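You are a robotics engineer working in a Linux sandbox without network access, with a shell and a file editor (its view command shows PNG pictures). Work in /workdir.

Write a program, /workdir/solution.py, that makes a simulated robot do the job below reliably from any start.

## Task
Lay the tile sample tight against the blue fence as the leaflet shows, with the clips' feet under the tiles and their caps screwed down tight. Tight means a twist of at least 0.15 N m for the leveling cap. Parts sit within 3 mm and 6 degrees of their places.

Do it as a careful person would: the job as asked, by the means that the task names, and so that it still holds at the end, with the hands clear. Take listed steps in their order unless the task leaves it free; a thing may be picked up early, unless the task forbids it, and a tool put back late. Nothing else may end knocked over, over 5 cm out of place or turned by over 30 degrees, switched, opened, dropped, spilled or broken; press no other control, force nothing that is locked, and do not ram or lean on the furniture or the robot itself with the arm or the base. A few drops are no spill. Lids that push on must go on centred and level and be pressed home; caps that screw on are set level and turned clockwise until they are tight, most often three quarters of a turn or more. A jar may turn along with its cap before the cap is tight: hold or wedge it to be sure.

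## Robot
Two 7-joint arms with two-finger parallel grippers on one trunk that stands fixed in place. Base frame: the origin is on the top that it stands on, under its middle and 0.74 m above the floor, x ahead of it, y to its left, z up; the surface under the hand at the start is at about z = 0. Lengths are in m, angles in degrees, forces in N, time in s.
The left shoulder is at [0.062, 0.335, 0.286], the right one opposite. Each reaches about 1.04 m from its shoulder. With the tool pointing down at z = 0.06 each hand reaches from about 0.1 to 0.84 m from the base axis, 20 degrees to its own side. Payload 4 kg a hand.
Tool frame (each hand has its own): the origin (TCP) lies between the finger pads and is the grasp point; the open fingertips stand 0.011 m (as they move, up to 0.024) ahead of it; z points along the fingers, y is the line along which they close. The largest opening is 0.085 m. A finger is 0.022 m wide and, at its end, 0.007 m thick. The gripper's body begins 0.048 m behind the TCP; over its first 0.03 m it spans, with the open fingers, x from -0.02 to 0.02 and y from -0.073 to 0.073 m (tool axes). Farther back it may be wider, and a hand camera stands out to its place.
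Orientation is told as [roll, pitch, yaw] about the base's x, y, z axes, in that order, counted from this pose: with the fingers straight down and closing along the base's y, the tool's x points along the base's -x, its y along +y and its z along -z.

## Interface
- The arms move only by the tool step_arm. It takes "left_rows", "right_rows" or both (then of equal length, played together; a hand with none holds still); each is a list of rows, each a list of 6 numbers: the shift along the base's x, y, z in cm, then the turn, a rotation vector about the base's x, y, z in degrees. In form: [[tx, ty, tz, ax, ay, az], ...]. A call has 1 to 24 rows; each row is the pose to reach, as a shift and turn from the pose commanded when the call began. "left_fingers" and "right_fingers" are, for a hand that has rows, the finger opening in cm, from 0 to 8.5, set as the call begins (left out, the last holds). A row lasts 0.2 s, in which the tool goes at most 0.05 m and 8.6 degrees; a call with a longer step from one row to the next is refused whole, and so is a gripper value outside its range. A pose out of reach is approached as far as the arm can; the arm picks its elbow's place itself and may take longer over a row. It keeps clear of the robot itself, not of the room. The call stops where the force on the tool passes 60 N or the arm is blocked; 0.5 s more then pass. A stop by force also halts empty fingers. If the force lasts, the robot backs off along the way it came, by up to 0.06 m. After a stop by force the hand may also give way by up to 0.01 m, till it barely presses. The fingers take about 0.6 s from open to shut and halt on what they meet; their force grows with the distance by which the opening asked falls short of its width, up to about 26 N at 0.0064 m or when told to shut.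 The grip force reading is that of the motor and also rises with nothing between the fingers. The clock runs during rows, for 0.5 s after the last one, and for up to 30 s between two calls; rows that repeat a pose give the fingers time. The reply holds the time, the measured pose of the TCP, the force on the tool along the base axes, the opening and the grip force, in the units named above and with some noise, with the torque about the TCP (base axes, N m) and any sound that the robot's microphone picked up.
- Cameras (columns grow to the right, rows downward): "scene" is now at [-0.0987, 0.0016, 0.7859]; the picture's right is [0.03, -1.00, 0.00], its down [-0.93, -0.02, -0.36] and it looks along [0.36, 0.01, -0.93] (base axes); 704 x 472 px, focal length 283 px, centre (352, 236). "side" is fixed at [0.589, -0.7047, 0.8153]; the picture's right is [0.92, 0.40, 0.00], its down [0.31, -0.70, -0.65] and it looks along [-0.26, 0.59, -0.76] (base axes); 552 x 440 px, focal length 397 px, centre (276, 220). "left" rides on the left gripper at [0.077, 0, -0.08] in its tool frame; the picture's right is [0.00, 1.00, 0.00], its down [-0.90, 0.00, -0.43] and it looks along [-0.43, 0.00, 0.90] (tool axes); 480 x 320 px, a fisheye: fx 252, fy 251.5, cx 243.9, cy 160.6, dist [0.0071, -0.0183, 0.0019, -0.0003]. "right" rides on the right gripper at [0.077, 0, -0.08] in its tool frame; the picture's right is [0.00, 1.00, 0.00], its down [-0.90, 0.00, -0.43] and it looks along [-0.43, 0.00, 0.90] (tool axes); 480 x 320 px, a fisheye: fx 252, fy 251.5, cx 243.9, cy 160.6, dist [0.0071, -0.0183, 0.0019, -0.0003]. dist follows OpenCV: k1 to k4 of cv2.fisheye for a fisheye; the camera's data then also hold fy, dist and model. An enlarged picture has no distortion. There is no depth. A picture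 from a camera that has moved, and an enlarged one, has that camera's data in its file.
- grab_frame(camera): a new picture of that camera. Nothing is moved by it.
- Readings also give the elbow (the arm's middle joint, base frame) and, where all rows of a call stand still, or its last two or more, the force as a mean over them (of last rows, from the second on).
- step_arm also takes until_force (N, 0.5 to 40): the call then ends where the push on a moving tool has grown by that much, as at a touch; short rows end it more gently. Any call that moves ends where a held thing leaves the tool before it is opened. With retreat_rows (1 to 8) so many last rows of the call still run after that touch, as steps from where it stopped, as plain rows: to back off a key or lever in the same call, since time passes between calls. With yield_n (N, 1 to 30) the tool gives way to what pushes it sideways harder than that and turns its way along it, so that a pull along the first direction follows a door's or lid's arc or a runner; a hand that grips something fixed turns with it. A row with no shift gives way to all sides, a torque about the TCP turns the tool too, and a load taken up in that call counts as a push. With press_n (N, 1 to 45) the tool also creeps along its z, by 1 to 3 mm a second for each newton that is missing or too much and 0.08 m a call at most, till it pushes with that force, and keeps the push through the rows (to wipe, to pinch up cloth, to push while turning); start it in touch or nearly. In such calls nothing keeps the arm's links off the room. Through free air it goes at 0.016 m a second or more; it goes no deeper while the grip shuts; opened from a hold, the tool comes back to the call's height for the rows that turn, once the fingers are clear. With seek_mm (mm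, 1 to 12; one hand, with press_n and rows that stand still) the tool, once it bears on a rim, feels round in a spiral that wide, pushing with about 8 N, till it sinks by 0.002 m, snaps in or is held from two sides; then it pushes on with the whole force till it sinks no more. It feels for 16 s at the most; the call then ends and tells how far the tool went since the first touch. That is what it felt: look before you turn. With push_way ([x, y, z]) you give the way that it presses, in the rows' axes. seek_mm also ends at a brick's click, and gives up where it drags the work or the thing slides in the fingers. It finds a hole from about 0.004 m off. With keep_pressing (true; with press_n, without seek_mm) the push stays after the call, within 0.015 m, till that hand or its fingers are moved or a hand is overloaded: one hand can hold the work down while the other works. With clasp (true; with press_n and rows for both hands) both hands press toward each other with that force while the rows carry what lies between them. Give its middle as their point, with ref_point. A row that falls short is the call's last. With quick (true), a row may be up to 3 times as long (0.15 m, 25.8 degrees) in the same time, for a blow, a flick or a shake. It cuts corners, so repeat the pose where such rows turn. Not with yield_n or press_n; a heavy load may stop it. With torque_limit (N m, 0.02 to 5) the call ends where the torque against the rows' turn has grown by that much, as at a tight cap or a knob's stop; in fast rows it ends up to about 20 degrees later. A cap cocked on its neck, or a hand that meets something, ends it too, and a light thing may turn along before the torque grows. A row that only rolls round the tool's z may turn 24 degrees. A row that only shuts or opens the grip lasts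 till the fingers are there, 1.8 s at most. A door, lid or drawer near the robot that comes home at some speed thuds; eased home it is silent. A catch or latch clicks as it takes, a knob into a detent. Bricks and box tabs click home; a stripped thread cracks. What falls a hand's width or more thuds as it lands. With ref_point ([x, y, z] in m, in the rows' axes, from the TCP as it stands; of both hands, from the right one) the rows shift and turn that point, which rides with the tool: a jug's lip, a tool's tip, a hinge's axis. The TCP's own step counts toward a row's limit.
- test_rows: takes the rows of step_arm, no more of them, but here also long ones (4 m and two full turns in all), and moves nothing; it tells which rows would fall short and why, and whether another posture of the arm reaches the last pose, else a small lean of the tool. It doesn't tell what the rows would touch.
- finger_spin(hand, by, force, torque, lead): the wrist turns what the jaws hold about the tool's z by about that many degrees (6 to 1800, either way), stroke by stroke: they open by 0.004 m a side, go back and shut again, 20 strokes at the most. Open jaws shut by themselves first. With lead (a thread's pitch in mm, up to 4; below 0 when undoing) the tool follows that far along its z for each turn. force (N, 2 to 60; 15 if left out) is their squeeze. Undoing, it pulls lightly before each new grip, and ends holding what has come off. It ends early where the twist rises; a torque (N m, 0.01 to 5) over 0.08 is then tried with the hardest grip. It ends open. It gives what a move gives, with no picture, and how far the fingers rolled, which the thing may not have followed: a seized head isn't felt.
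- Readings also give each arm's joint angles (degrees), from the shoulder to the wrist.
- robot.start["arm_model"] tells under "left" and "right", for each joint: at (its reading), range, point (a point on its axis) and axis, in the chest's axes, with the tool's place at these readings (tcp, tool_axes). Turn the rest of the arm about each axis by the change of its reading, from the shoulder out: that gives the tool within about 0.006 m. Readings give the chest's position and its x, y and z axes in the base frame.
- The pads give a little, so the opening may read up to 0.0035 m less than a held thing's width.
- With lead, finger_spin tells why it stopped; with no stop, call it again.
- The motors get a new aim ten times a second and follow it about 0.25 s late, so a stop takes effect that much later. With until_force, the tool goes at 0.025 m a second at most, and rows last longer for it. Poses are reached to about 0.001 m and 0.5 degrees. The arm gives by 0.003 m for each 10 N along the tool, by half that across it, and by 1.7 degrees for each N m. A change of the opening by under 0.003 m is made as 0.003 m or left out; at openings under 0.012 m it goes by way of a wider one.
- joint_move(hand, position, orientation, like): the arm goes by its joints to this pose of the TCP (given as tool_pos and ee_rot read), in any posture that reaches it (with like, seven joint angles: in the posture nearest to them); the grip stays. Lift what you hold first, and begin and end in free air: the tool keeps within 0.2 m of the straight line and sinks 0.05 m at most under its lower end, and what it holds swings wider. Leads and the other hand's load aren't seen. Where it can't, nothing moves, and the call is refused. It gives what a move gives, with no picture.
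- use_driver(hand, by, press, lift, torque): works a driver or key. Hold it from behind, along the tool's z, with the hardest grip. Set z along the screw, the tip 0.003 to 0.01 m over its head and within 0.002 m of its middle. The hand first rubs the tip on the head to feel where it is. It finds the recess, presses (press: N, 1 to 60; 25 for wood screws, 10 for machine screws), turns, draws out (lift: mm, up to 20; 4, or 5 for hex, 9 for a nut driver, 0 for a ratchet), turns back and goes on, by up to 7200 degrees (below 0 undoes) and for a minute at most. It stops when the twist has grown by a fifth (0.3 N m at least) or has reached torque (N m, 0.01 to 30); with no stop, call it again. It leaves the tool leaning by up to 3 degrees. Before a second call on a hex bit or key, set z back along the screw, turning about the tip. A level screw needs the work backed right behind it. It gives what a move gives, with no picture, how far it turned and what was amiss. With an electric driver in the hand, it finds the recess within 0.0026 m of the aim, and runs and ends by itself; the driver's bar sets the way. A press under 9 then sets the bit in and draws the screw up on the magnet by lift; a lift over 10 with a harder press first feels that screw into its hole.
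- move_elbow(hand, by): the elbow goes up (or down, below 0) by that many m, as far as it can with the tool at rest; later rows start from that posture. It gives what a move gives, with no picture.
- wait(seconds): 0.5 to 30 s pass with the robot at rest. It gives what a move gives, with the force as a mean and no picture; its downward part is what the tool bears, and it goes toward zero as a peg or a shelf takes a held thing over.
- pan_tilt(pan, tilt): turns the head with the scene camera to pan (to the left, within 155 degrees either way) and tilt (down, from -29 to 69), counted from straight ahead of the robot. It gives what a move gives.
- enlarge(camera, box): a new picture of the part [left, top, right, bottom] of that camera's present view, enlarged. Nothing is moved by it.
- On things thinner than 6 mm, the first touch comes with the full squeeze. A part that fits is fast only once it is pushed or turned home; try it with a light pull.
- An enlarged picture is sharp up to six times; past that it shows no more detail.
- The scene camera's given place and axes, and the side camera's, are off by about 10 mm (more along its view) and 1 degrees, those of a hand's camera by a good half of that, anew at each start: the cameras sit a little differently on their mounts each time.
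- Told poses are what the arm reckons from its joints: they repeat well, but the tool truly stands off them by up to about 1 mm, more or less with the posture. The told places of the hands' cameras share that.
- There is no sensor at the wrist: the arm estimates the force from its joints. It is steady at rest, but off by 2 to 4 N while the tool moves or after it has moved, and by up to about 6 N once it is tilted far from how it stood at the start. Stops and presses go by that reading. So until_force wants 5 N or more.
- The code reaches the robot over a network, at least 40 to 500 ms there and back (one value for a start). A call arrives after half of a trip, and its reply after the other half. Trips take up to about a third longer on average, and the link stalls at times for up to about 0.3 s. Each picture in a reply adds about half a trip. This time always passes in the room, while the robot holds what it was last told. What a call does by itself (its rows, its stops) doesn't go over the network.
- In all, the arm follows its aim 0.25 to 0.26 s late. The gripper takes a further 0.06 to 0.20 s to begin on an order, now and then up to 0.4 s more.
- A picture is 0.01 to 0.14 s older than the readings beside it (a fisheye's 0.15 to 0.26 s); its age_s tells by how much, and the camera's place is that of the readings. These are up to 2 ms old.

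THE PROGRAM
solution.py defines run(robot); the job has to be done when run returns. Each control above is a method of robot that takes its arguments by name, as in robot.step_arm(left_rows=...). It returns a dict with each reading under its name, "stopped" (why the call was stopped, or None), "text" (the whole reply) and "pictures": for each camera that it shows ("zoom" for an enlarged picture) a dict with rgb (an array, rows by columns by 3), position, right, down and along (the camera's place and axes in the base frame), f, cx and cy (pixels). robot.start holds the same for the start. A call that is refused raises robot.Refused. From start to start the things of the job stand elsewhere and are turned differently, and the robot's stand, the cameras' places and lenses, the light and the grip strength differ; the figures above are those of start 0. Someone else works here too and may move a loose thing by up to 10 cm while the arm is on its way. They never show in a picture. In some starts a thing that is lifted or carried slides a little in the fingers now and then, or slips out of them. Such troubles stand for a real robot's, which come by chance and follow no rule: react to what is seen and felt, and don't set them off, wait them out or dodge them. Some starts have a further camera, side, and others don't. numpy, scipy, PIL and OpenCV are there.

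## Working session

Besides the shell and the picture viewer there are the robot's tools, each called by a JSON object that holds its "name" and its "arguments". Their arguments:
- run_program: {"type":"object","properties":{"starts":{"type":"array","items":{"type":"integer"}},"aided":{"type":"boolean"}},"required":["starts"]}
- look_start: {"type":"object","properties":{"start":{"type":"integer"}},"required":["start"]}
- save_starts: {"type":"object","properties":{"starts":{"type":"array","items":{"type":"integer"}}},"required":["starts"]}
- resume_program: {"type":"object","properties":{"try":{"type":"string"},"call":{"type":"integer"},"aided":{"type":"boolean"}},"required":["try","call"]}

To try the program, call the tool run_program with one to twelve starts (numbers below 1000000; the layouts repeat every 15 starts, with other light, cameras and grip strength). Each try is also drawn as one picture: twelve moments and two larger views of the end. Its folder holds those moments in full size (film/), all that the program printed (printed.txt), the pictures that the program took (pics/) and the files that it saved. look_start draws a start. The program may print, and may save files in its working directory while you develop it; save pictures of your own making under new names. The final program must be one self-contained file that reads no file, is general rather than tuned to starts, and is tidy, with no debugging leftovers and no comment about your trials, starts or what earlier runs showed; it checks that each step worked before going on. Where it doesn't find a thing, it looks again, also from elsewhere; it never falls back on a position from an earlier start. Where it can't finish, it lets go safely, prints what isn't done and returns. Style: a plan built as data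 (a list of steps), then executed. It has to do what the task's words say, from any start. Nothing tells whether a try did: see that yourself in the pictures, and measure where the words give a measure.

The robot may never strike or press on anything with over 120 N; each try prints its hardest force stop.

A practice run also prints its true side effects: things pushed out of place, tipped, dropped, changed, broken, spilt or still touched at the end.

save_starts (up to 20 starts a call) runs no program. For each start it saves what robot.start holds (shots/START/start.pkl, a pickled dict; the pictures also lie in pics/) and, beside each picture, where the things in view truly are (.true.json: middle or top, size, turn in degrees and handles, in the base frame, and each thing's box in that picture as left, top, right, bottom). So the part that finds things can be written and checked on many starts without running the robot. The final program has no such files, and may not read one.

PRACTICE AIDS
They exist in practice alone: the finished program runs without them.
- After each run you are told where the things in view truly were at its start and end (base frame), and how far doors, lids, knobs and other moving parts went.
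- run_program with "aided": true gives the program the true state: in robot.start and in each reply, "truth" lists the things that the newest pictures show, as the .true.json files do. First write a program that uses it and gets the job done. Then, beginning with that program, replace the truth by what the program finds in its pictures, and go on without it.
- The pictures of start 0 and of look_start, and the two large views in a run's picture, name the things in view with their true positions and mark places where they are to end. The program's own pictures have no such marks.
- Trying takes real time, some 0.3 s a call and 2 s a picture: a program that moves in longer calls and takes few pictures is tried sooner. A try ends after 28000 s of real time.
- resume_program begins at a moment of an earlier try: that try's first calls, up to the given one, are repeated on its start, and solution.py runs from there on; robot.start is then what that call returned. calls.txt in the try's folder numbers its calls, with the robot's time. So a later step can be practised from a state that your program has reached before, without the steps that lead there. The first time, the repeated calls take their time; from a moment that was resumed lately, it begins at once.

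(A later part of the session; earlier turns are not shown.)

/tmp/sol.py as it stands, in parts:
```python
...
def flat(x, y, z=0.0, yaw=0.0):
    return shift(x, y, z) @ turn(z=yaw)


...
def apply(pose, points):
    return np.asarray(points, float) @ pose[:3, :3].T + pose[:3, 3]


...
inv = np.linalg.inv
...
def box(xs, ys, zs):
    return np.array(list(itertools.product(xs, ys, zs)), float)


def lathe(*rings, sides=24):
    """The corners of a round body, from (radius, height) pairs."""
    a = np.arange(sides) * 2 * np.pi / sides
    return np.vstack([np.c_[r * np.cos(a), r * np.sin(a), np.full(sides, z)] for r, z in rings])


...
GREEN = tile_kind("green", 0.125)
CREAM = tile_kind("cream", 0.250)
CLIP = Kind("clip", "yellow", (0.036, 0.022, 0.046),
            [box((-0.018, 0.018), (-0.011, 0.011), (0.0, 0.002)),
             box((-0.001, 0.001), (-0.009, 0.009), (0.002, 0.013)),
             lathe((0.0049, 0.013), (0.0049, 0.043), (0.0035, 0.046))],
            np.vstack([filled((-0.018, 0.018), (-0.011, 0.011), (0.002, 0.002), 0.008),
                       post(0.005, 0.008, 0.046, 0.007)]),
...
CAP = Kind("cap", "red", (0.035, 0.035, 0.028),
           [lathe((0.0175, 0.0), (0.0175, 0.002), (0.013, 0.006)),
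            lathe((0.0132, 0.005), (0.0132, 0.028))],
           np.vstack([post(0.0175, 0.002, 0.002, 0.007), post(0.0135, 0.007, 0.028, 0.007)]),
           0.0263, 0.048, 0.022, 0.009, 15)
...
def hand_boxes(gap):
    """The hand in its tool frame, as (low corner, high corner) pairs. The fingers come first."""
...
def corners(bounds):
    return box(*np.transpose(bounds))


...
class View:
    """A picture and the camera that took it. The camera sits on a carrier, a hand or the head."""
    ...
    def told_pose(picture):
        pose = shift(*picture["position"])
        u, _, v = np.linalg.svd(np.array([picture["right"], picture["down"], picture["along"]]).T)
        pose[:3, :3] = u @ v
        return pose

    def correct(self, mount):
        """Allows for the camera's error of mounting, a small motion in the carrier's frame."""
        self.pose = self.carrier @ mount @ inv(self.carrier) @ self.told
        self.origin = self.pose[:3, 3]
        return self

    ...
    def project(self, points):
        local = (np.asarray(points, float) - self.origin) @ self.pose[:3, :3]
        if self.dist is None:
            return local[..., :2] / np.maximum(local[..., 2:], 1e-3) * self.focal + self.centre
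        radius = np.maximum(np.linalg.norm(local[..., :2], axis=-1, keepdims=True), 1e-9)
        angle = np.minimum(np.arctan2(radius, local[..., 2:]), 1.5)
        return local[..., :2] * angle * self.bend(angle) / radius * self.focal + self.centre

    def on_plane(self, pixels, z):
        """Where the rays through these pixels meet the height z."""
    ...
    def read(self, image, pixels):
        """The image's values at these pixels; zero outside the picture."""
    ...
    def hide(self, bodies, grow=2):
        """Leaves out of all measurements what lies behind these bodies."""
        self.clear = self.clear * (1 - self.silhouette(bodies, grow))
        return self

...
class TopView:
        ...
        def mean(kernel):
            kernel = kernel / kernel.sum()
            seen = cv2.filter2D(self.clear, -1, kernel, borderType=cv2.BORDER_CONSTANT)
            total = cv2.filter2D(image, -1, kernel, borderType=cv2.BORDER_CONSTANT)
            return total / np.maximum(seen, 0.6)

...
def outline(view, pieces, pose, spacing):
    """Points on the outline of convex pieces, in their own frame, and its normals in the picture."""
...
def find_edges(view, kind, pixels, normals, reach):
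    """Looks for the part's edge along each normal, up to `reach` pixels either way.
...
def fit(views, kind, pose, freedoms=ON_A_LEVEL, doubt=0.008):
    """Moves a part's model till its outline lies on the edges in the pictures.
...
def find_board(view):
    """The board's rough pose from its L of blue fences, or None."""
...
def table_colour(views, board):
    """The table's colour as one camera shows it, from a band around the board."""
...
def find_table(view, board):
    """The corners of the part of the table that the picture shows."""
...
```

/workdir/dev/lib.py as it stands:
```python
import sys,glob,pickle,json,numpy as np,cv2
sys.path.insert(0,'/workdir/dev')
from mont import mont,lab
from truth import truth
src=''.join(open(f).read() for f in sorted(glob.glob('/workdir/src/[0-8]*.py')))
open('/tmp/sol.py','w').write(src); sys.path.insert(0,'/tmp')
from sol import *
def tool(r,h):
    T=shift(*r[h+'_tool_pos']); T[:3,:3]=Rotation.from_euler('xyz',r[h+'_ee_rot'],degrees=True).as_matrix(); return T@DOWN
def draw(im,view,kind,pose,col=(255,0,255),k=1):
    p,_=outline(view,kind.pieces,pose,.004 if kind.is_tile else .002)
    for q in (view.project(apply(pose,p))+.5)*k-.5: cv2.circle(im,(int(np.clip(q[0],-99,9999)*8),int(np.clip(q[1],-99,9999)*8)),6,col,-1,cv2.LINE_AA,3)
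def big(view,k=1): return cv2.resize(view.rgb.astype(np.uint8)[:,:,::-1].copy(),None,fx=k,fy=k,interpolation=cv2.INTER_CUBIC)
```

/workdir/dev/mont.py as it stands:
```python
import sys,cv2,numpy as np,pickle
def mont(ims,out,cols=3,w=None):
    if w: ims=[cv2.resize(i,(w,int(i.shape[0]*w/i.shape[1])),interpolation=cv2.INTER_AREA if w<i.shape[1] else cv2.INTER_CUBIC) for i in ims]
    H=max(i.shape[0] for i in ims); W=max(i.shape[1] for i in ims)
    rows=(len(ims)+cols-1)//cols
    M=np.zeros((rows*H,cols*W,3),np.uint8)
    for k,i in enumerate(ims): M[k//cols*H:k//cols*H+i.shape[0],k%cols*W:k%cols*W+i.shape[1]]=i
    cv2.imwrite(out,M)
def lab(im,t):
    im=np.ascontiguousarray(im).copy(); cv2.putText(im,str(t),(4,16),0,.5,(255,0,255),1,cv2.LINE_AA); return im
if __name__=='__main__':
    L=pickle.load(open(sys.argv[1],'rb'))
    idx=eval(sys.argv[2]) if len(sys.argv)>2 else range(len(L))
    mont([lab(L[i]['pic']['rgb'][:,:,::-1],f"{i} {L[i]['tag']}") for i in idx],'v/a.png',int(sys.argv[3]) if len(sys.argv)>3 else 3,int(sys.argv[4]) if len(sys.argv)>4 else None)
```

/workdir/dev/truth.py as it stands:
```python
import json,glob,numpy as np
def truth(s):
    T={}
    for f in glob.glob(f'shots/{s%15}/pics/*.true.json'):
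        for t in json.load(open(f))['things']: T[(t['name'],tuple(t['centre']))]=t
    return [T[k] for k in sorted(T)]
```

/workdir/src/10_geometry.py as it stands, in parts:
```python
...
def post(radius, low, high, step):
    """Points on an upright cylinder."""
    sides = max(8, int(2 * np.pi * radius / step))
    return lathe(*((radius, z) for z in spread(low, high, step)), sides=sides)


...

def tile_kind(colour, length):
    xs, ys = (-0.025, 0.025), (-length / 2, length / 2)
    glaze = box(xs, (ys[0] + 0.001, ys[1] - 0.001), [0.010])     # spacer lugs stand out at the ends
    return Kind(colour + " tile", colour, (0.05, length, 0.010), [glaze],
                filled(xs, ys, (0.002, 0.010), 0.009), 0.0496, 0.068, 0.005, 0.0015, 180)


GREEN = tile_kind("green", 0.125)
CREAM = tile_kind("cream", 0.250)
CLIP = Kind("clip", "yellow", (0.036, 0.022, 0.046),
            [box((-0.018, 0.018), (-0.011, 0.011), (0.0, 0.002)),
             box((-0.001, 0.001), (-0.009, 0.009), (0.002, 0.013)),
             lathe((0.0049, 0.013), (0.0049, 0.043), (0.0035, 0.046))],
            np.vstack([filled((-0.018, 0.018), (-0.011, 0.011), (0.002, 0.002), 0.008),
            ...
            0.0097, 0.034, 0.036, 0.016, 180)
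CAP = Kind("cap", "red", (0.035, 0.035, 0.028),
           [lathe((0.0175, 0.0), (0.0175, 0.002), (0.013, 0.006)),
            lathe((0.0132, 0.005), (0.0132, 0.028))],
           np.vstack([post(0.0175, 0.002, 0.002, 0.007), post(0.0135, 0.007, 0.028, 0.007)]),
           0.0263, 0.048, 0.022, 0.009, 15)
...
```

View /workdir/v/a.png

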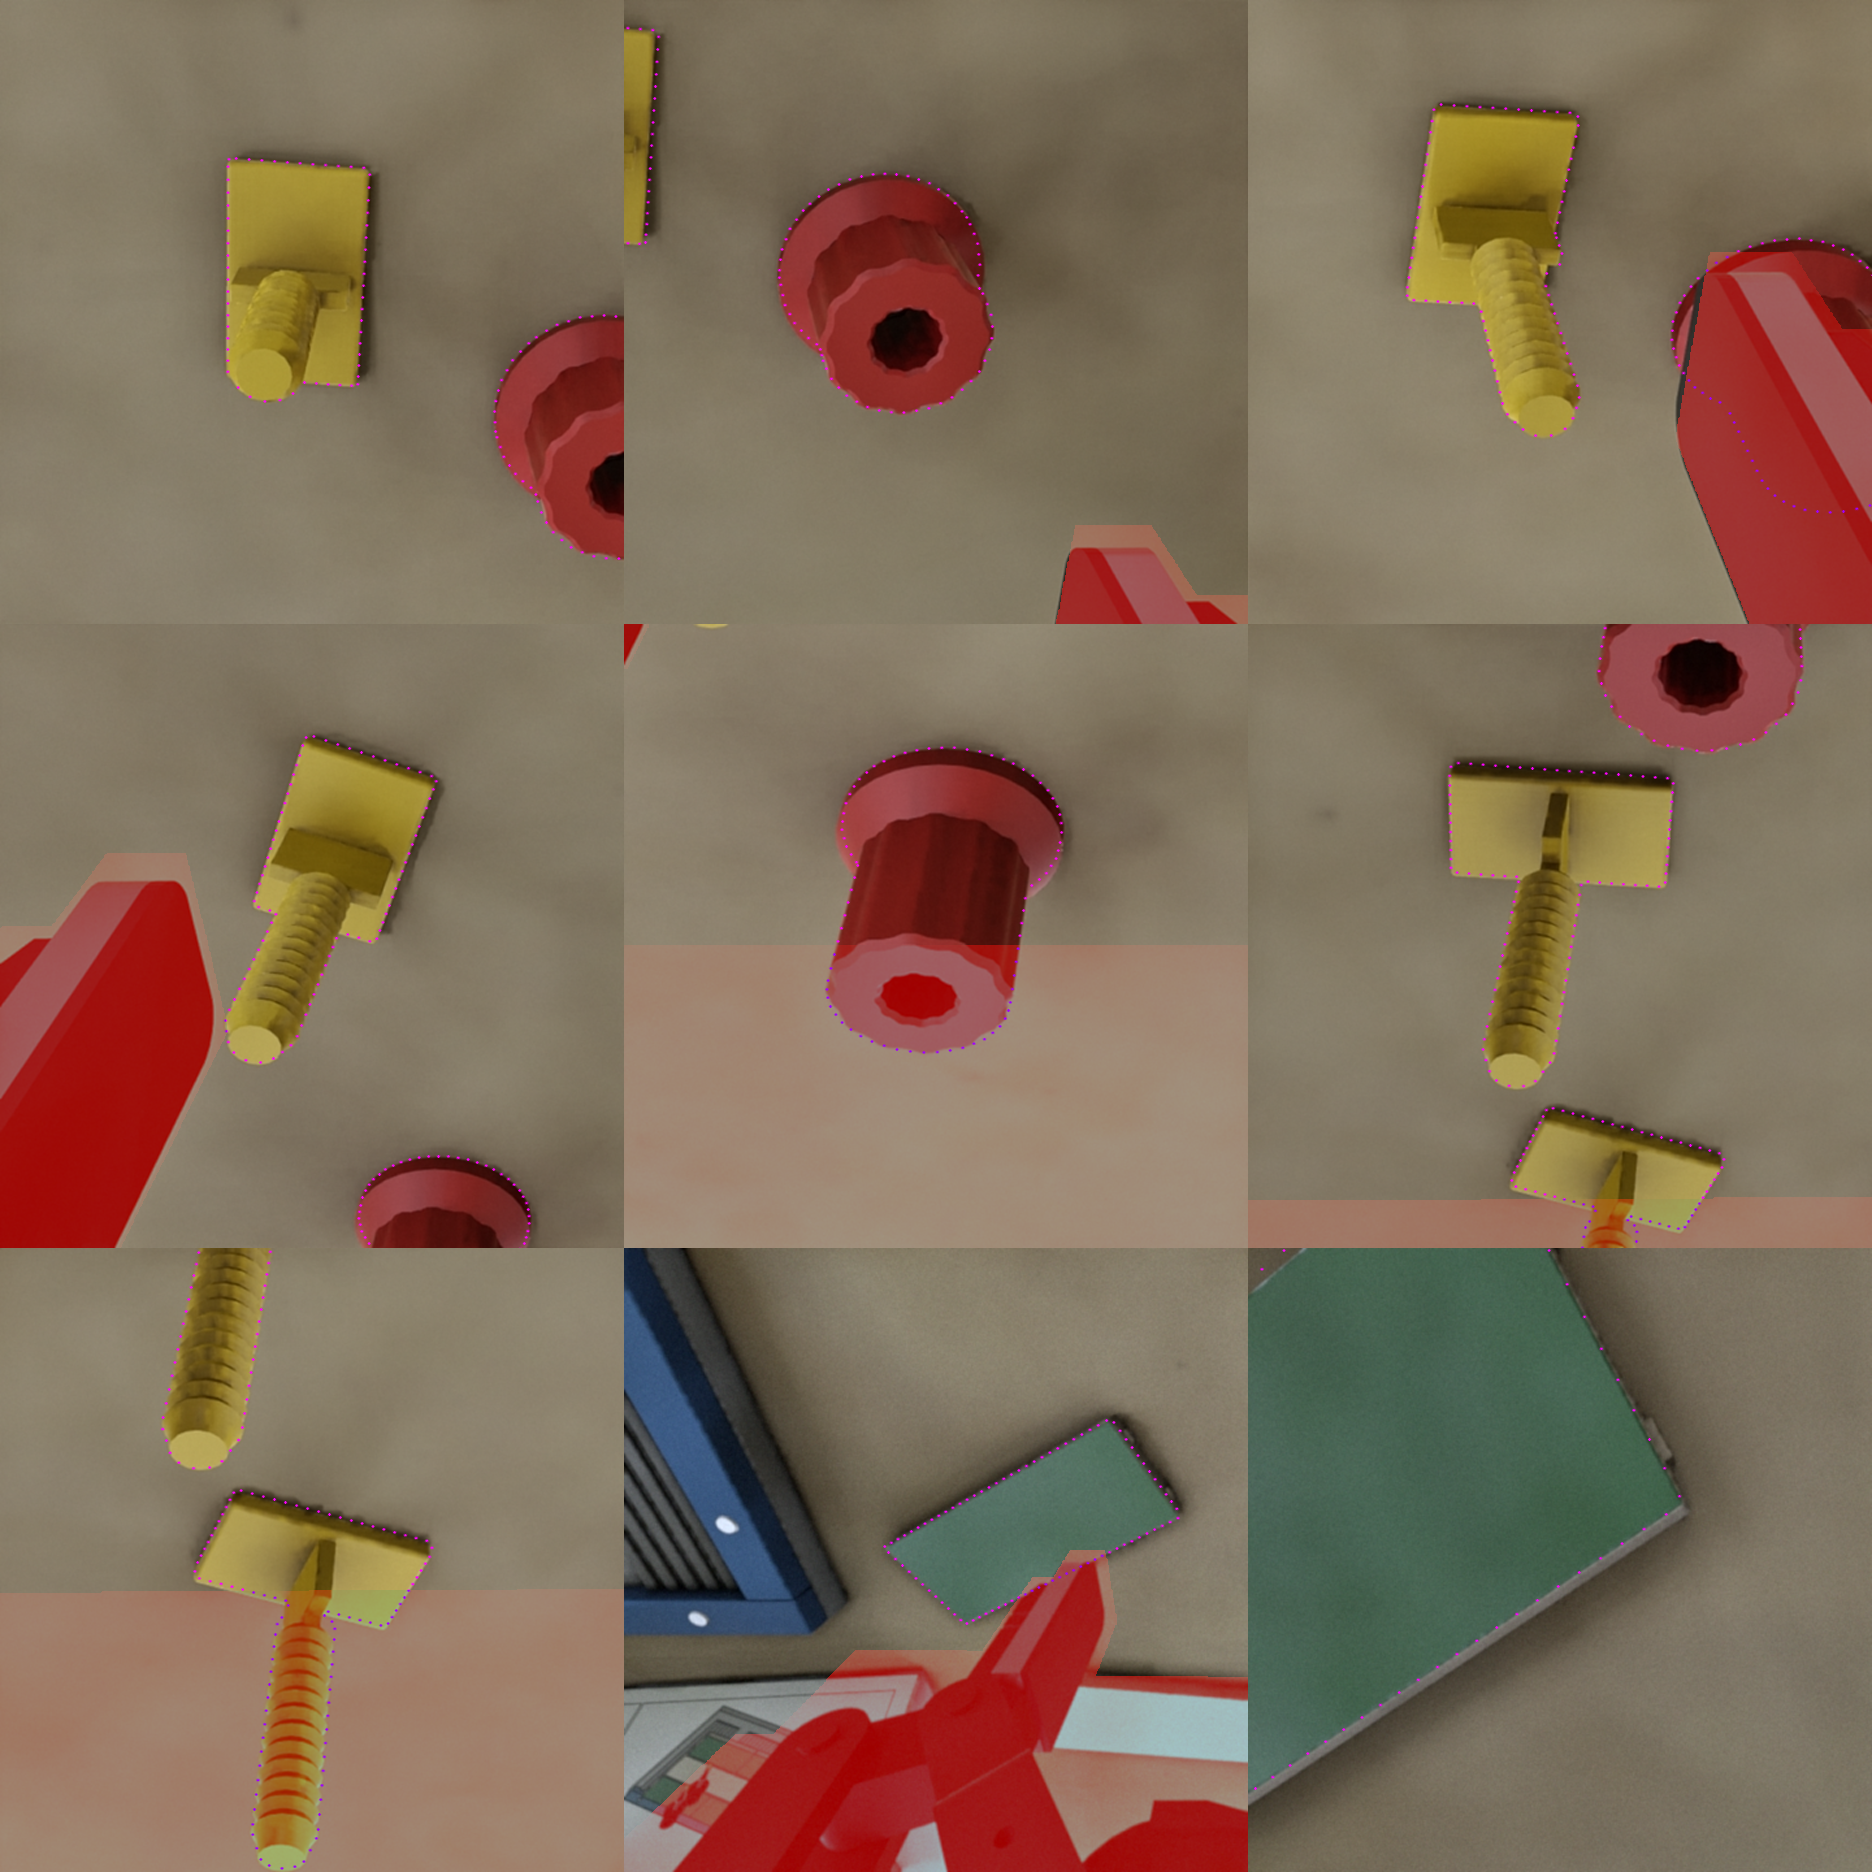

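```bash
cd /workdir; cat >> dev/lib.py <<'E'
def mk(e,m=None):
    h=e['cam']; T=tool(e['r'],h); g=e['r'][h+'_finger_gap']; v=View(e['pic'],T,g)
    if m: v.correct(m[0]); v.table_colour=m[2]
    v.hide([apply(T,corners(b)) for b in hand_boxes(g)[:8]])
    return v
E
cat > dev/t.py <<'E'
from lib import *
import sol
M=pickle.load(open('dev/M0.pkl','rb'))
def resid(v,k,P,sp):
    p,n=outline(v,k.pieces,P,sp); px=v.project(apply(P,p)); size=np.linalg.norm(P[:3,3]-v.origin)/v.focal[0]
    o,f,s=find_edges(v,k,px,n,max(3,round(.003/size))); return p[f],o[f],n[f],px[f]
L4=pickle.load(open('runs/004_start0/log.pkl','rb')); L8=pickle.load(open('runs/008_start0/log.pkl','rb'))
for L,i in [(L4,10),(L4,11),(L4,12),(L8,0),(L8,6),(L8,20)]:
    e=L[i]; v=mk(e,M[e['cam']])
    for t in truth(0):
        k={'green':GREEN,'cream':CREAM}.get(t['name'].split()[1])
        if k is None: continue
        f=fit([v],k,flat(*t['centre'][:2],0,t['yaw']+90),doubt=.004)
        if f.in_sight<.7 or f.agreement<.4: continue
        p,o,n,px=resid(v,k,f.pose,.002); q=apply(inv(f.pose),v.on_plane(px+o[:,None]*n,.01)); Lh=k.pieces[0][:,1].max()
        ed=[np.median(q[np.isclose(p[:,a],c),a])*1e3 for a,c in ((0,-.025),(0,.025),(1,-Lh),(1,Lh))]
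        print(i,k.name,'w',round(ed[1]-ed[0],2),'l',round(ed[3]-ed[2],2),round(f.agreement,2))
obs=[]
for L,i in [(L4,2),(L4,5),(L8,27)]:
    e=L[i]; v=mk(e,M[e['cam']]); obs.append((v,[flat(*t['centre'][:2]) for t in truth(0) if 'cap' in t['name']]))
res=[]
for r,h1,h2,rb in itertools.product((.017,.0175,.018),(.002,.003,.004),(.008,),(.0128,.0131,.0134)):
    CAP.pieces=[lathe((r,0),(r,h1),(.013,h2)),lathe((rb,.005),(rb,.028))]; a=[]
    for v,Ps in obs:
        for P in Ps:
            if np.abs(v.project(P[:3,3])-240).max()>170: continue
            f=fit([v],CAP,P,doubt=.003); a.append(np.abs(resid(v,CAP,f.pose,.001)[1]).mean())
    res.append((np.mean(a).round(3),r,h1,rb,len(a)))
print(sorted(res)[:5])
obs=[]
for L,i in [(L4,1),(L4,3),(L4,4),(L4,6),(L4,7),(L8,14)]:
    e=L[i]; v=mk(e,M[e['cam']]); obs.append((v,[flat(*t['centre'][:2],0,t['yaw']+90) for t in truth(0) if 'clip' in t['name']]))
res=[]
for a_,b_,h,rs in itertools.product((.0178,.018,.0183),(.0108,.011,.0113),(.002,.003),(.0047,.005)):
    CLIP.pieces=[box((-a_,a_),(-b_,b_),(0,h)),box((-.001,.001),(-.009,.009),(.002,.013)),lathe((rs,.015),(rs,.043),(.0035,.046))]; a=[]
    for v,Ps in obs:
        for P in Ps:
            if np.abs(v.project(P[:3,3])-240).max()>170: continue
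            f=fit([v],CLIP,P,doubt=.003); a.append(np.abs(resid(v,CLIP,f.pose,.001)[1]).mean())
    res.append((np.mean(a).round(3),a_,b_,h,rs,len(a)))
print(sorted(res)[:5])
E
python3 dev/t.py
```

```text
10 green tile w 49.88 l 122.16 0.85
10 green tile w 50.15 l 121.94 1.0
10 green tile w 49.54 l 122.09 0.98
11 green tile w 49.32 l 122.17 0.9
12 green tile w 49.97 l 121.68 0.84
0 green tile w 48.66 l nan 1.0
0 green tile w 49.5 l 121.28 0.91
6 cream tile w 50.24 l 249.4 0.98
6 green tile w 49.45 l 120.05 0.86
20 cream tile w 50.37 l nan 1.0
20 green tile w 47.58 l 121.74 1.0
[(np.float64(0.993), 0.018, 0.004, 0.0128, 3), (np.float64(1.012), 0.018, 0.003, 0.0128, 3), (np.float64(1.03), 0.018, 0.004, 0.0131, 3), (np.float64(1.033), 0.018, 0.003, 0.0131, 3), (np.float64(1.152), 0.018, 0.002, 0.0128, 3)]
[(np.float64(0.806), 0.0178, 0.0113, 0.002, 0.005, 6), (np.float64(0.807), 0.018, 0.0113, 0.002, 0.005, 6), (np.float64(0.835), 0.018, 0.0113, 0.002, 0.0047, 6), (np.float64(0.84), 0.0178, 0.0113, 0.002, 0.0047, 6), (np.float64(0.852), 0.0178, 0.011, 0.003, 0.005, 6)]
numpy/_core/fromnumeric.py:3860: RuntimeWarning: Mean of empty slice.
  return _methods._mean(a, axis=axis, dtype=dtype,
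numpy/_core/_methods.py:144: RuntimeWarning: invalid value encountered in scalar divide
  ret = ret.dtype.type(ret / rcount)
```

```bash
cd /workdir; python3 - <<'E'
import re
s=open('src/10_geometry.py').read()
s=s.replace('''def tile_kind(colour, length):
    xs, ys = (-0.025, 0.025), (-length / 2, length / 2)
    glaze = box(xs, (ys[0] + 0.001, ys[1] - 0.001), [0.010])     # spacer lugs stand out at the ends
''','''def tile_kind(colour, length, glazed):
    xs, ys = (-0.025, 0.025), (-length / 2, length / 2)
    glaze = box((-0.0249, 0.0249), (-glazed / 2, glazed / 2), [0.010])
''').replace('tile_kind("green", 0.125)','tile_kind("green", 0.125, 0.122)        # spacer lugs stand out at its ends').replace('tile_kind("cream", 0.250)','tile_kind("cream", 0.250, 0.2496)')
s=s.replace('box((-0.018, 0.018), (-0.011, 0.011), (0.0, 0.002))','box((-0.018, 0.018), (-0.0111, 0.0111), (0.0, 0.0023))').replace('lathe((0.0049, 0.013), (0.0049, 0.043)','lathe((0.005, 0.014), (0.005, 0.043)').replace('(0.002, 0.013)','(0.002, 0.014)')
s=s.replace('(0.035, 0.035, 0.028)','(0.036, 0.036, 0.028)').replace('lathe((0.0175, 0.0), (0.0175, 0.002), (0.013, 0.006))','lathe((0.018, 0.0), (0.018, 0.0035), (0.013, 0.008))').replace('lathe((0.0132, 0.005), (0.0132, 0.028))','lathe((0.0129, 0.007), (0.0129, 0.028))').replace('post(0.0175, 0.002, 0.002','post(0.018, 0.004, 0.004')
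open('src/10_geometry.py','w').write(s)
E
cat > dev/t.py <<'E'
from lib import *
L=pickle.load(open('runs/017_start0/log.pkl','rb')); pic=L[6]['pic']; v=View(pic,View.told_pose(pic)); k=704/431.25
f=lambda x,y,z:v.on_plane([(x-862.5)*k,(y-431.25)*k],z).round(3)
print('post base',f(1158,560,-.74),'bottom rail',f(1100,553,-.66),'table edge',f(1040,522,0))
for z in (0,.1,.2,.3): print(f(1100,474,z),f(1100,460,z))
for s in range(15):
    d=pickle.load(open(f'shots/{s}/start.pkl','rb')); pic=d['pictures']['scene']
    v=View(pic,View.told_pose(pic)); B=find_board(v); v.table_colour=table_colour([v],B); v.maps={}
    tb=apply(inv(B),np.c_[find_table(v,B),np.zeros(len(find_table(v,B)))]); sh=apply(inv(B),[.06,-.33,0])
    print(s,tb.min(0)[:2].round(2),tb.max(0)[:2].round(2),'rsh',sh[:2].round(2),[(np.round(d[h+'_tool_pos'],2).tolist(),np.round(d[h+'_joint angles']).astype(int).tolist()) for h in ('left','right')],d['left_ee_rot'][2],d['right_ee_rot'][2])
E
python3 dev/t.py
```

```text
post base [-0.952 -0.847 -0.74 ] bottom rail [-0.372 -0.88  -0.66 ] table edge [ 0.051 -0.705  0.   ]
[-0.303 -1.086  0.   ] [-0.31  -1.219  0.   ]
[-0.285 -0.956  0.1  ] [-0.291 -1.072  0.1  ]
[-0.267 -0.826  0.2  ] [-0.272 -0.925  0.2  ]
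[-0.249 -0.696  0.3  ] [-0.253 -0.778  0.3  ]
0 [-0.38 -0.54] [0.48 0.76] rsh [0.32 0.42] [([0.54, 0.03, 0.29], [22, 39, -22, 56, 14, 87, 140]), ([0.37, -0.27, 0.32], [120, -32, 74, 103, 31, 87, 129])] 0.0 0.0
1 [-0.38 -0.54] [0.48 0.75] rsh [0.32 0.6 ] [([0.42, 0.47, 0.34], [8, 11, 36, 91, -6, 81, -151]), ([0.38, 0.01, 0.29], [46, 22, 0, 83, 0, 75, 133])] 0.1 0.0
2 [-0.38 -0.54] [0.5  0.76] rsh [-0.02  0.71] [([0.42, 0.47, 0.29], [18, 14, 49, 97, -11, 74, -146]), ([0.37, -0.05, 0.29], [35, 18, -10, 90, 3, 73, 135])] 0.0 0.0
3 [-0.39 -0.53] [0.48 0.76] rsh [0.34 0.21] [([0.54, -0.02, 0.35], [34, 44, -7, 32, 5, 103, 142]), ([0.21, -0.78, 0.3], [-59, 24, 20, 79, -8, 79, -101])] 0.1 0.0
4 [-0.38 -0.52] [0.47 0.76] rsh [0.33 0.39] [([0.37, 0.08, 0.33], [24, 13, -18, 88, 4, 79, 137]), ([0.46, -0.35, 0.28], [46, 23, 68, 96, -22, 76, -153])] 0.1 0.1
5 [-0.38 -0.54] [0.48 0.76] rsh [0.32 0.51] [([0.43, 0.17, 0.29], [-7, 19, -41, 93, 13, 73, 144]), ([0.42, -0.19, 0.32], [-16, 16, -48, 90, 12, 79, 146])] 0.0 0.0
6 [-0.36 -0.53] [0.48 0.76] rsh [-0.05  0.7 ] [([0.38, 0.47, 0.32], [-3, 5, 23, 99, -2, 76, -154]), ([0.38, 0.02, 0.29], [48, 23, 0, 81, 0, 76, 132])] -0.1 0.0
7 [-0.36 -0.53] [0.47 0.76] rsh [0.31 0.59] [([0.5, 0.55, 0.3], [-1, 29, 43, 75, -19, 84, -138]), ([0.38, -0.02, 0.34], [44, 18, -1, 78, 0, 84, 135])] 0.0 0.0
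8 [-0.36 -0.52] [0.47 0.76] rsh [0.32 0.59] [([0.52, 0.42, 0.3], [26, 31, 63, 82, -28, 84, -144]), ([0.46, -0.02, 0.24], [31, 30, -11, 79, 6, 72, 138])] 0.0 0.0
9 [-0.36 -0.52] [0.48 0.76] rsh [0.31 0.49] [([0.42, 0.18, 0.28], [-5, 17, -35, 96, 10, 71, 148]), ([0.42, -0.18, 0.29], [-12, 19, -46, 94, 14, 73, 143])] -0.1 -0.1
10 [-0.37 -0.56] [0.49 0.77] rsh [-0.06  0.72] [([0.39, 0.49, 0.31], [16, 11, 50, 98, -8, 76, -144]), ([0.37, 0.04, 0.28], [49, 25, 0, 79, 0, 76, 131])] 0.0 -0.1
11 [-0.37 -0.53] [0.47 0.75] rsh [0.31 0.51] [([0.44, 0.13, 0.32], [6, 19, -30, 84, 9, 80, 144]), ([0.47, -0.27, 0.31], [-37, 35, -79, 86, 35, 87, 138])] 0.0 0.0
12 [-0.37 -0.52] [0.48 0.77] rsh [0.34 0.49] [([0.43, 0.17, 0.31], [-5, 17, -37, 90, 10, 76, 146]), ([0.44, -0.15, 0.26], [-2, 22, -40, 94, 15, 70, 139])] 0.0 0.1
13 [-0.37 -0.55] [0.48 0.76] rsh [-0.03  0.71] [([0.42, 0.47, 0.29], [18, 14, 50, 98, -11, 73, -145]), ([0.37, 0.07, 0.34], [52, 26, 0, 66, 0, 88, 128])] 0.0 0.1
14 [-0.37 -0.55] [0.49 0.78] rsh [0.35 0.62] [([0.49, 0.49, 0.25], [11, 28, 48, 89, -21, 73, -140]), ([0.38, -0.01, 0.28], [45, 21, -1, 86, 1, 73, 134])] 0.0 0.2
```

```bash
cd /workdir; cat > dev/t.py <<'E'
from lib import *
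L=pickle.load(open('runs/008_start0/log.pkl','rb'))
for i in (1,2,14,16,18,22):
    p=L[i]['pic']; print(i,{k:v for k,v in p.items() if k!='rgb'},p['rgb'].shape)
print(L[1]['keys'],L[2]['keys'])
L=pickle.load(open('runs/017_start0/log.pkl','rb'))
for i in (1,2,12,14): p=L[i]['pic']; print(i,p['f'],p['cx'],p['cy'],p['rgb'].shape)
E
python3 dev/t.py; grep -n "zoom_at\|snap(" runs/008_start0/solution.py 2>/dev/null | tail -12; ls runs/008_start0; python3 dev/mont.py runs/008_start0/log.pkl "[8,22,16,29]" 4 480
```

```text
1 {'position': array([0.4016, 0.2989, 0.1688]), 'right': array([-0.9408, -0.3391,  0.0025]), 'down': array([-0.3051,  0.8496,  0.4301]), 'along': array([-0.1479,  0.4039, -0.9027]), 'f': 252.0, 'cx': 243.9, 'cy': 160.6, 'fy': 251.5, 'dist': array([ 0.0071, -0.0183,  0.0019, -0.0003]), 'model': 'fisheye', 'age_s': 0.207} (320, 480, 3)
2 {'position': array([0.4016, 0.2989, 0.1688]), 'right': array([-0.9408, -0.3391,  0.0024]), 'down': array([-0.3052,  0.8496,  0.4301]), 'along': array([-0.1478,  0.4039, -0.9028]), 'f': 111.9, 'cx': 239.8, 'cy': 239.8, 'age_s': 0.194} (480, 480, 3)
14 {'position': array([ 0.34  , -0.3371,  0.1987]), 'right': array([ 0.9961, -0.0886,  0.0011]), 'down': array([-0.0803, -0.8977,  0.4331]), 'along': array([-0.0375, -0.4315, -0.9013]), 'f': 861.0, 'cx': 240.5, 'cy': 276.8, 'age_s': 0.189} (480, 480, 3)
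16 {'position': array([ 0.3404, -0.3375,  0.1991]), 'right': array([ 9.961e-01, -8.890e-02,  4.000e-04]), 'down': array([-0.0802, -0.8977,  0.4331]), 'along': array([-0.0382, -0.4314, -0.9013]), 'f': 607.1, 'cx': 241.5, 'cy': 129.7, 'age_s': 0.192} (480, 480, 3)
18 {'position': array([ 0.3084, -0.0385,  0.1477]), 'right': array([1.    , 0.0037, 0.003 ]), 'down': array([ 0.002 , -0.9042,  0.4272]), 'along': array([ 0.0044, -0.4272, -0.9042]), 'f': 618.5, 'cx': 243.5, 'cy': 175.1, 'age_s': 0.216} (480, 480, 3)
22 {'position': array([0.4841, 0.2268, 0.1803]), 'right': array([-9.926e-01,  1.217e-01,  2.000e-04]), 'down': array([0.11  , 0.8963, 0.4295]), 'along': array([ 0.0521,  0.4264, -0.9031]), 'f': 111.9, 'cx': 239.8, 'cy': 239.8, 'age_s': 0.207} (480, 480, 3)
['stopped', 'text', 'taken', 'truth', 'pictures'] ['stopped', 'text', '0.44 times; it has an f, cx and cy of its own', 'truth', 'pictures']
1 397.4 276.0 220.0 (440, 552, 3)
2 1637.1 649.7 526.9 (440, 552, 3)
12 792.2 77.6 220.7 (440, 552, 3)
14 111.9 239.8 239.8 (480, 480, 3)
61:        d.move(h,B(u,v,.10),Y(90)); d.move(h,B(u,v,.045)); d.still(h); d.snap(h,tag='tile over'); d.move(h,B(u,v,.034),v=.003,until_force=5); d.show(h,'down')
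62:        d.still(h,3,.058); d.move(h,B(u,v,.09)); d.move(h,B(u,v+.025+.014,.09),fingers=0.0); d.still(h); d.snap(h,tag='before push'); T(d,'set')
63:        d.move(h,B(u,v+.025+.014,.0425)); d.move(h,B(u,v1+.025+.007-.003,.0425),v=.004,until_force=8); d.show(h,'pushed'); d.move(h,np.array(d.pose(h)[0])+[-.004,0,0]); d.move(h,np.array(d.pose(h)[0])+[0,0,.08]); d.still(h); d.snap(h,tag='pushed'); T(d,'pushed')
66:    h='left'; d.move(h,B(.27,.025,.1)); d.move(h,B(.27,.025,.0425)); d.move(h,B(.257,.025,.0425),v=.004,until_force=8); d.show(h,'pushed left');d.move(h,B(.27,.025,.0425)); d.move(h,B(.27,.025,.12)); d.still(h); d.snap(h,tag='row'); T(d,'row')
68:    h='right'; c=[.333,-.413]; d.move(h,[*c,.12],Y(-95),.03); d.still(h); d.snap(h,tag='clip look'); d.zoom_at(h,[*c,.02],45,'clip look')
69:    d.move(h,[*c,.044]); d.still(h,4,0); d.show(h,'grip'); d.move(h,[*c,.12]); d.still(h); d.snap(h,tag='clip held'); d.zoom_at(h,[*c,.09],60,'clip held')
70:    d.move(h,B(.1875,.08,.12),Y(-90)); d.move(h,B(.1875,.08,.064)); d.still(h); d.snap(h,tag='clip over'); d.zoom_at(h,B(.1875,.08,.02),60,'clip over');T(d,'clip over')
72:    d.move(h,B(.1875,.049,z),v=.004,until_force=6); d.show(h,'in'); T(d,'clip in'); d.still(h,3,.02); d.move(h,B(.1875,.05,.13)); d.still(h); d.snap(h,tag='clip in');T(d,'clip in')
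76:    h='right'; c=[.358,-.362]; d.move(h,[*c,.12],Y(-90),.05); d.still(h); d.snap(h,tag='cap look'); d.zoom_at(h,[*c,.02],45,'cap look')
77:    d.move(h,[*c,.034]); d.still(h,4,0.015); d.show(h,'grip'); d.move(h,[*c,.12]); d.still(h); d.snap(h,tag='cap held'); d.zoom_at(h,[*c,.1],60,'cap held')
78:    d.move(h,B(.1875,.051,.12)); d.move(h,B(.1875,.051,.102)); d.still(h); d.snap(h,tag='cap over'); d.zoom_at(h,B(.1875,.051,.06),60,'cap over');T(d,'cap over')
79:    d.move(h,B(.1875,.051,.055),v=.003,until_force=5); d.show(h,'cap down'); print(d.r['text']); T(d,'cap down'); d.zoom_at(h,B(.1875,.051,.05),60,'cap down')
calls.txt
film
film.png
log.pkl
pics
printed.txt
solution.py
```

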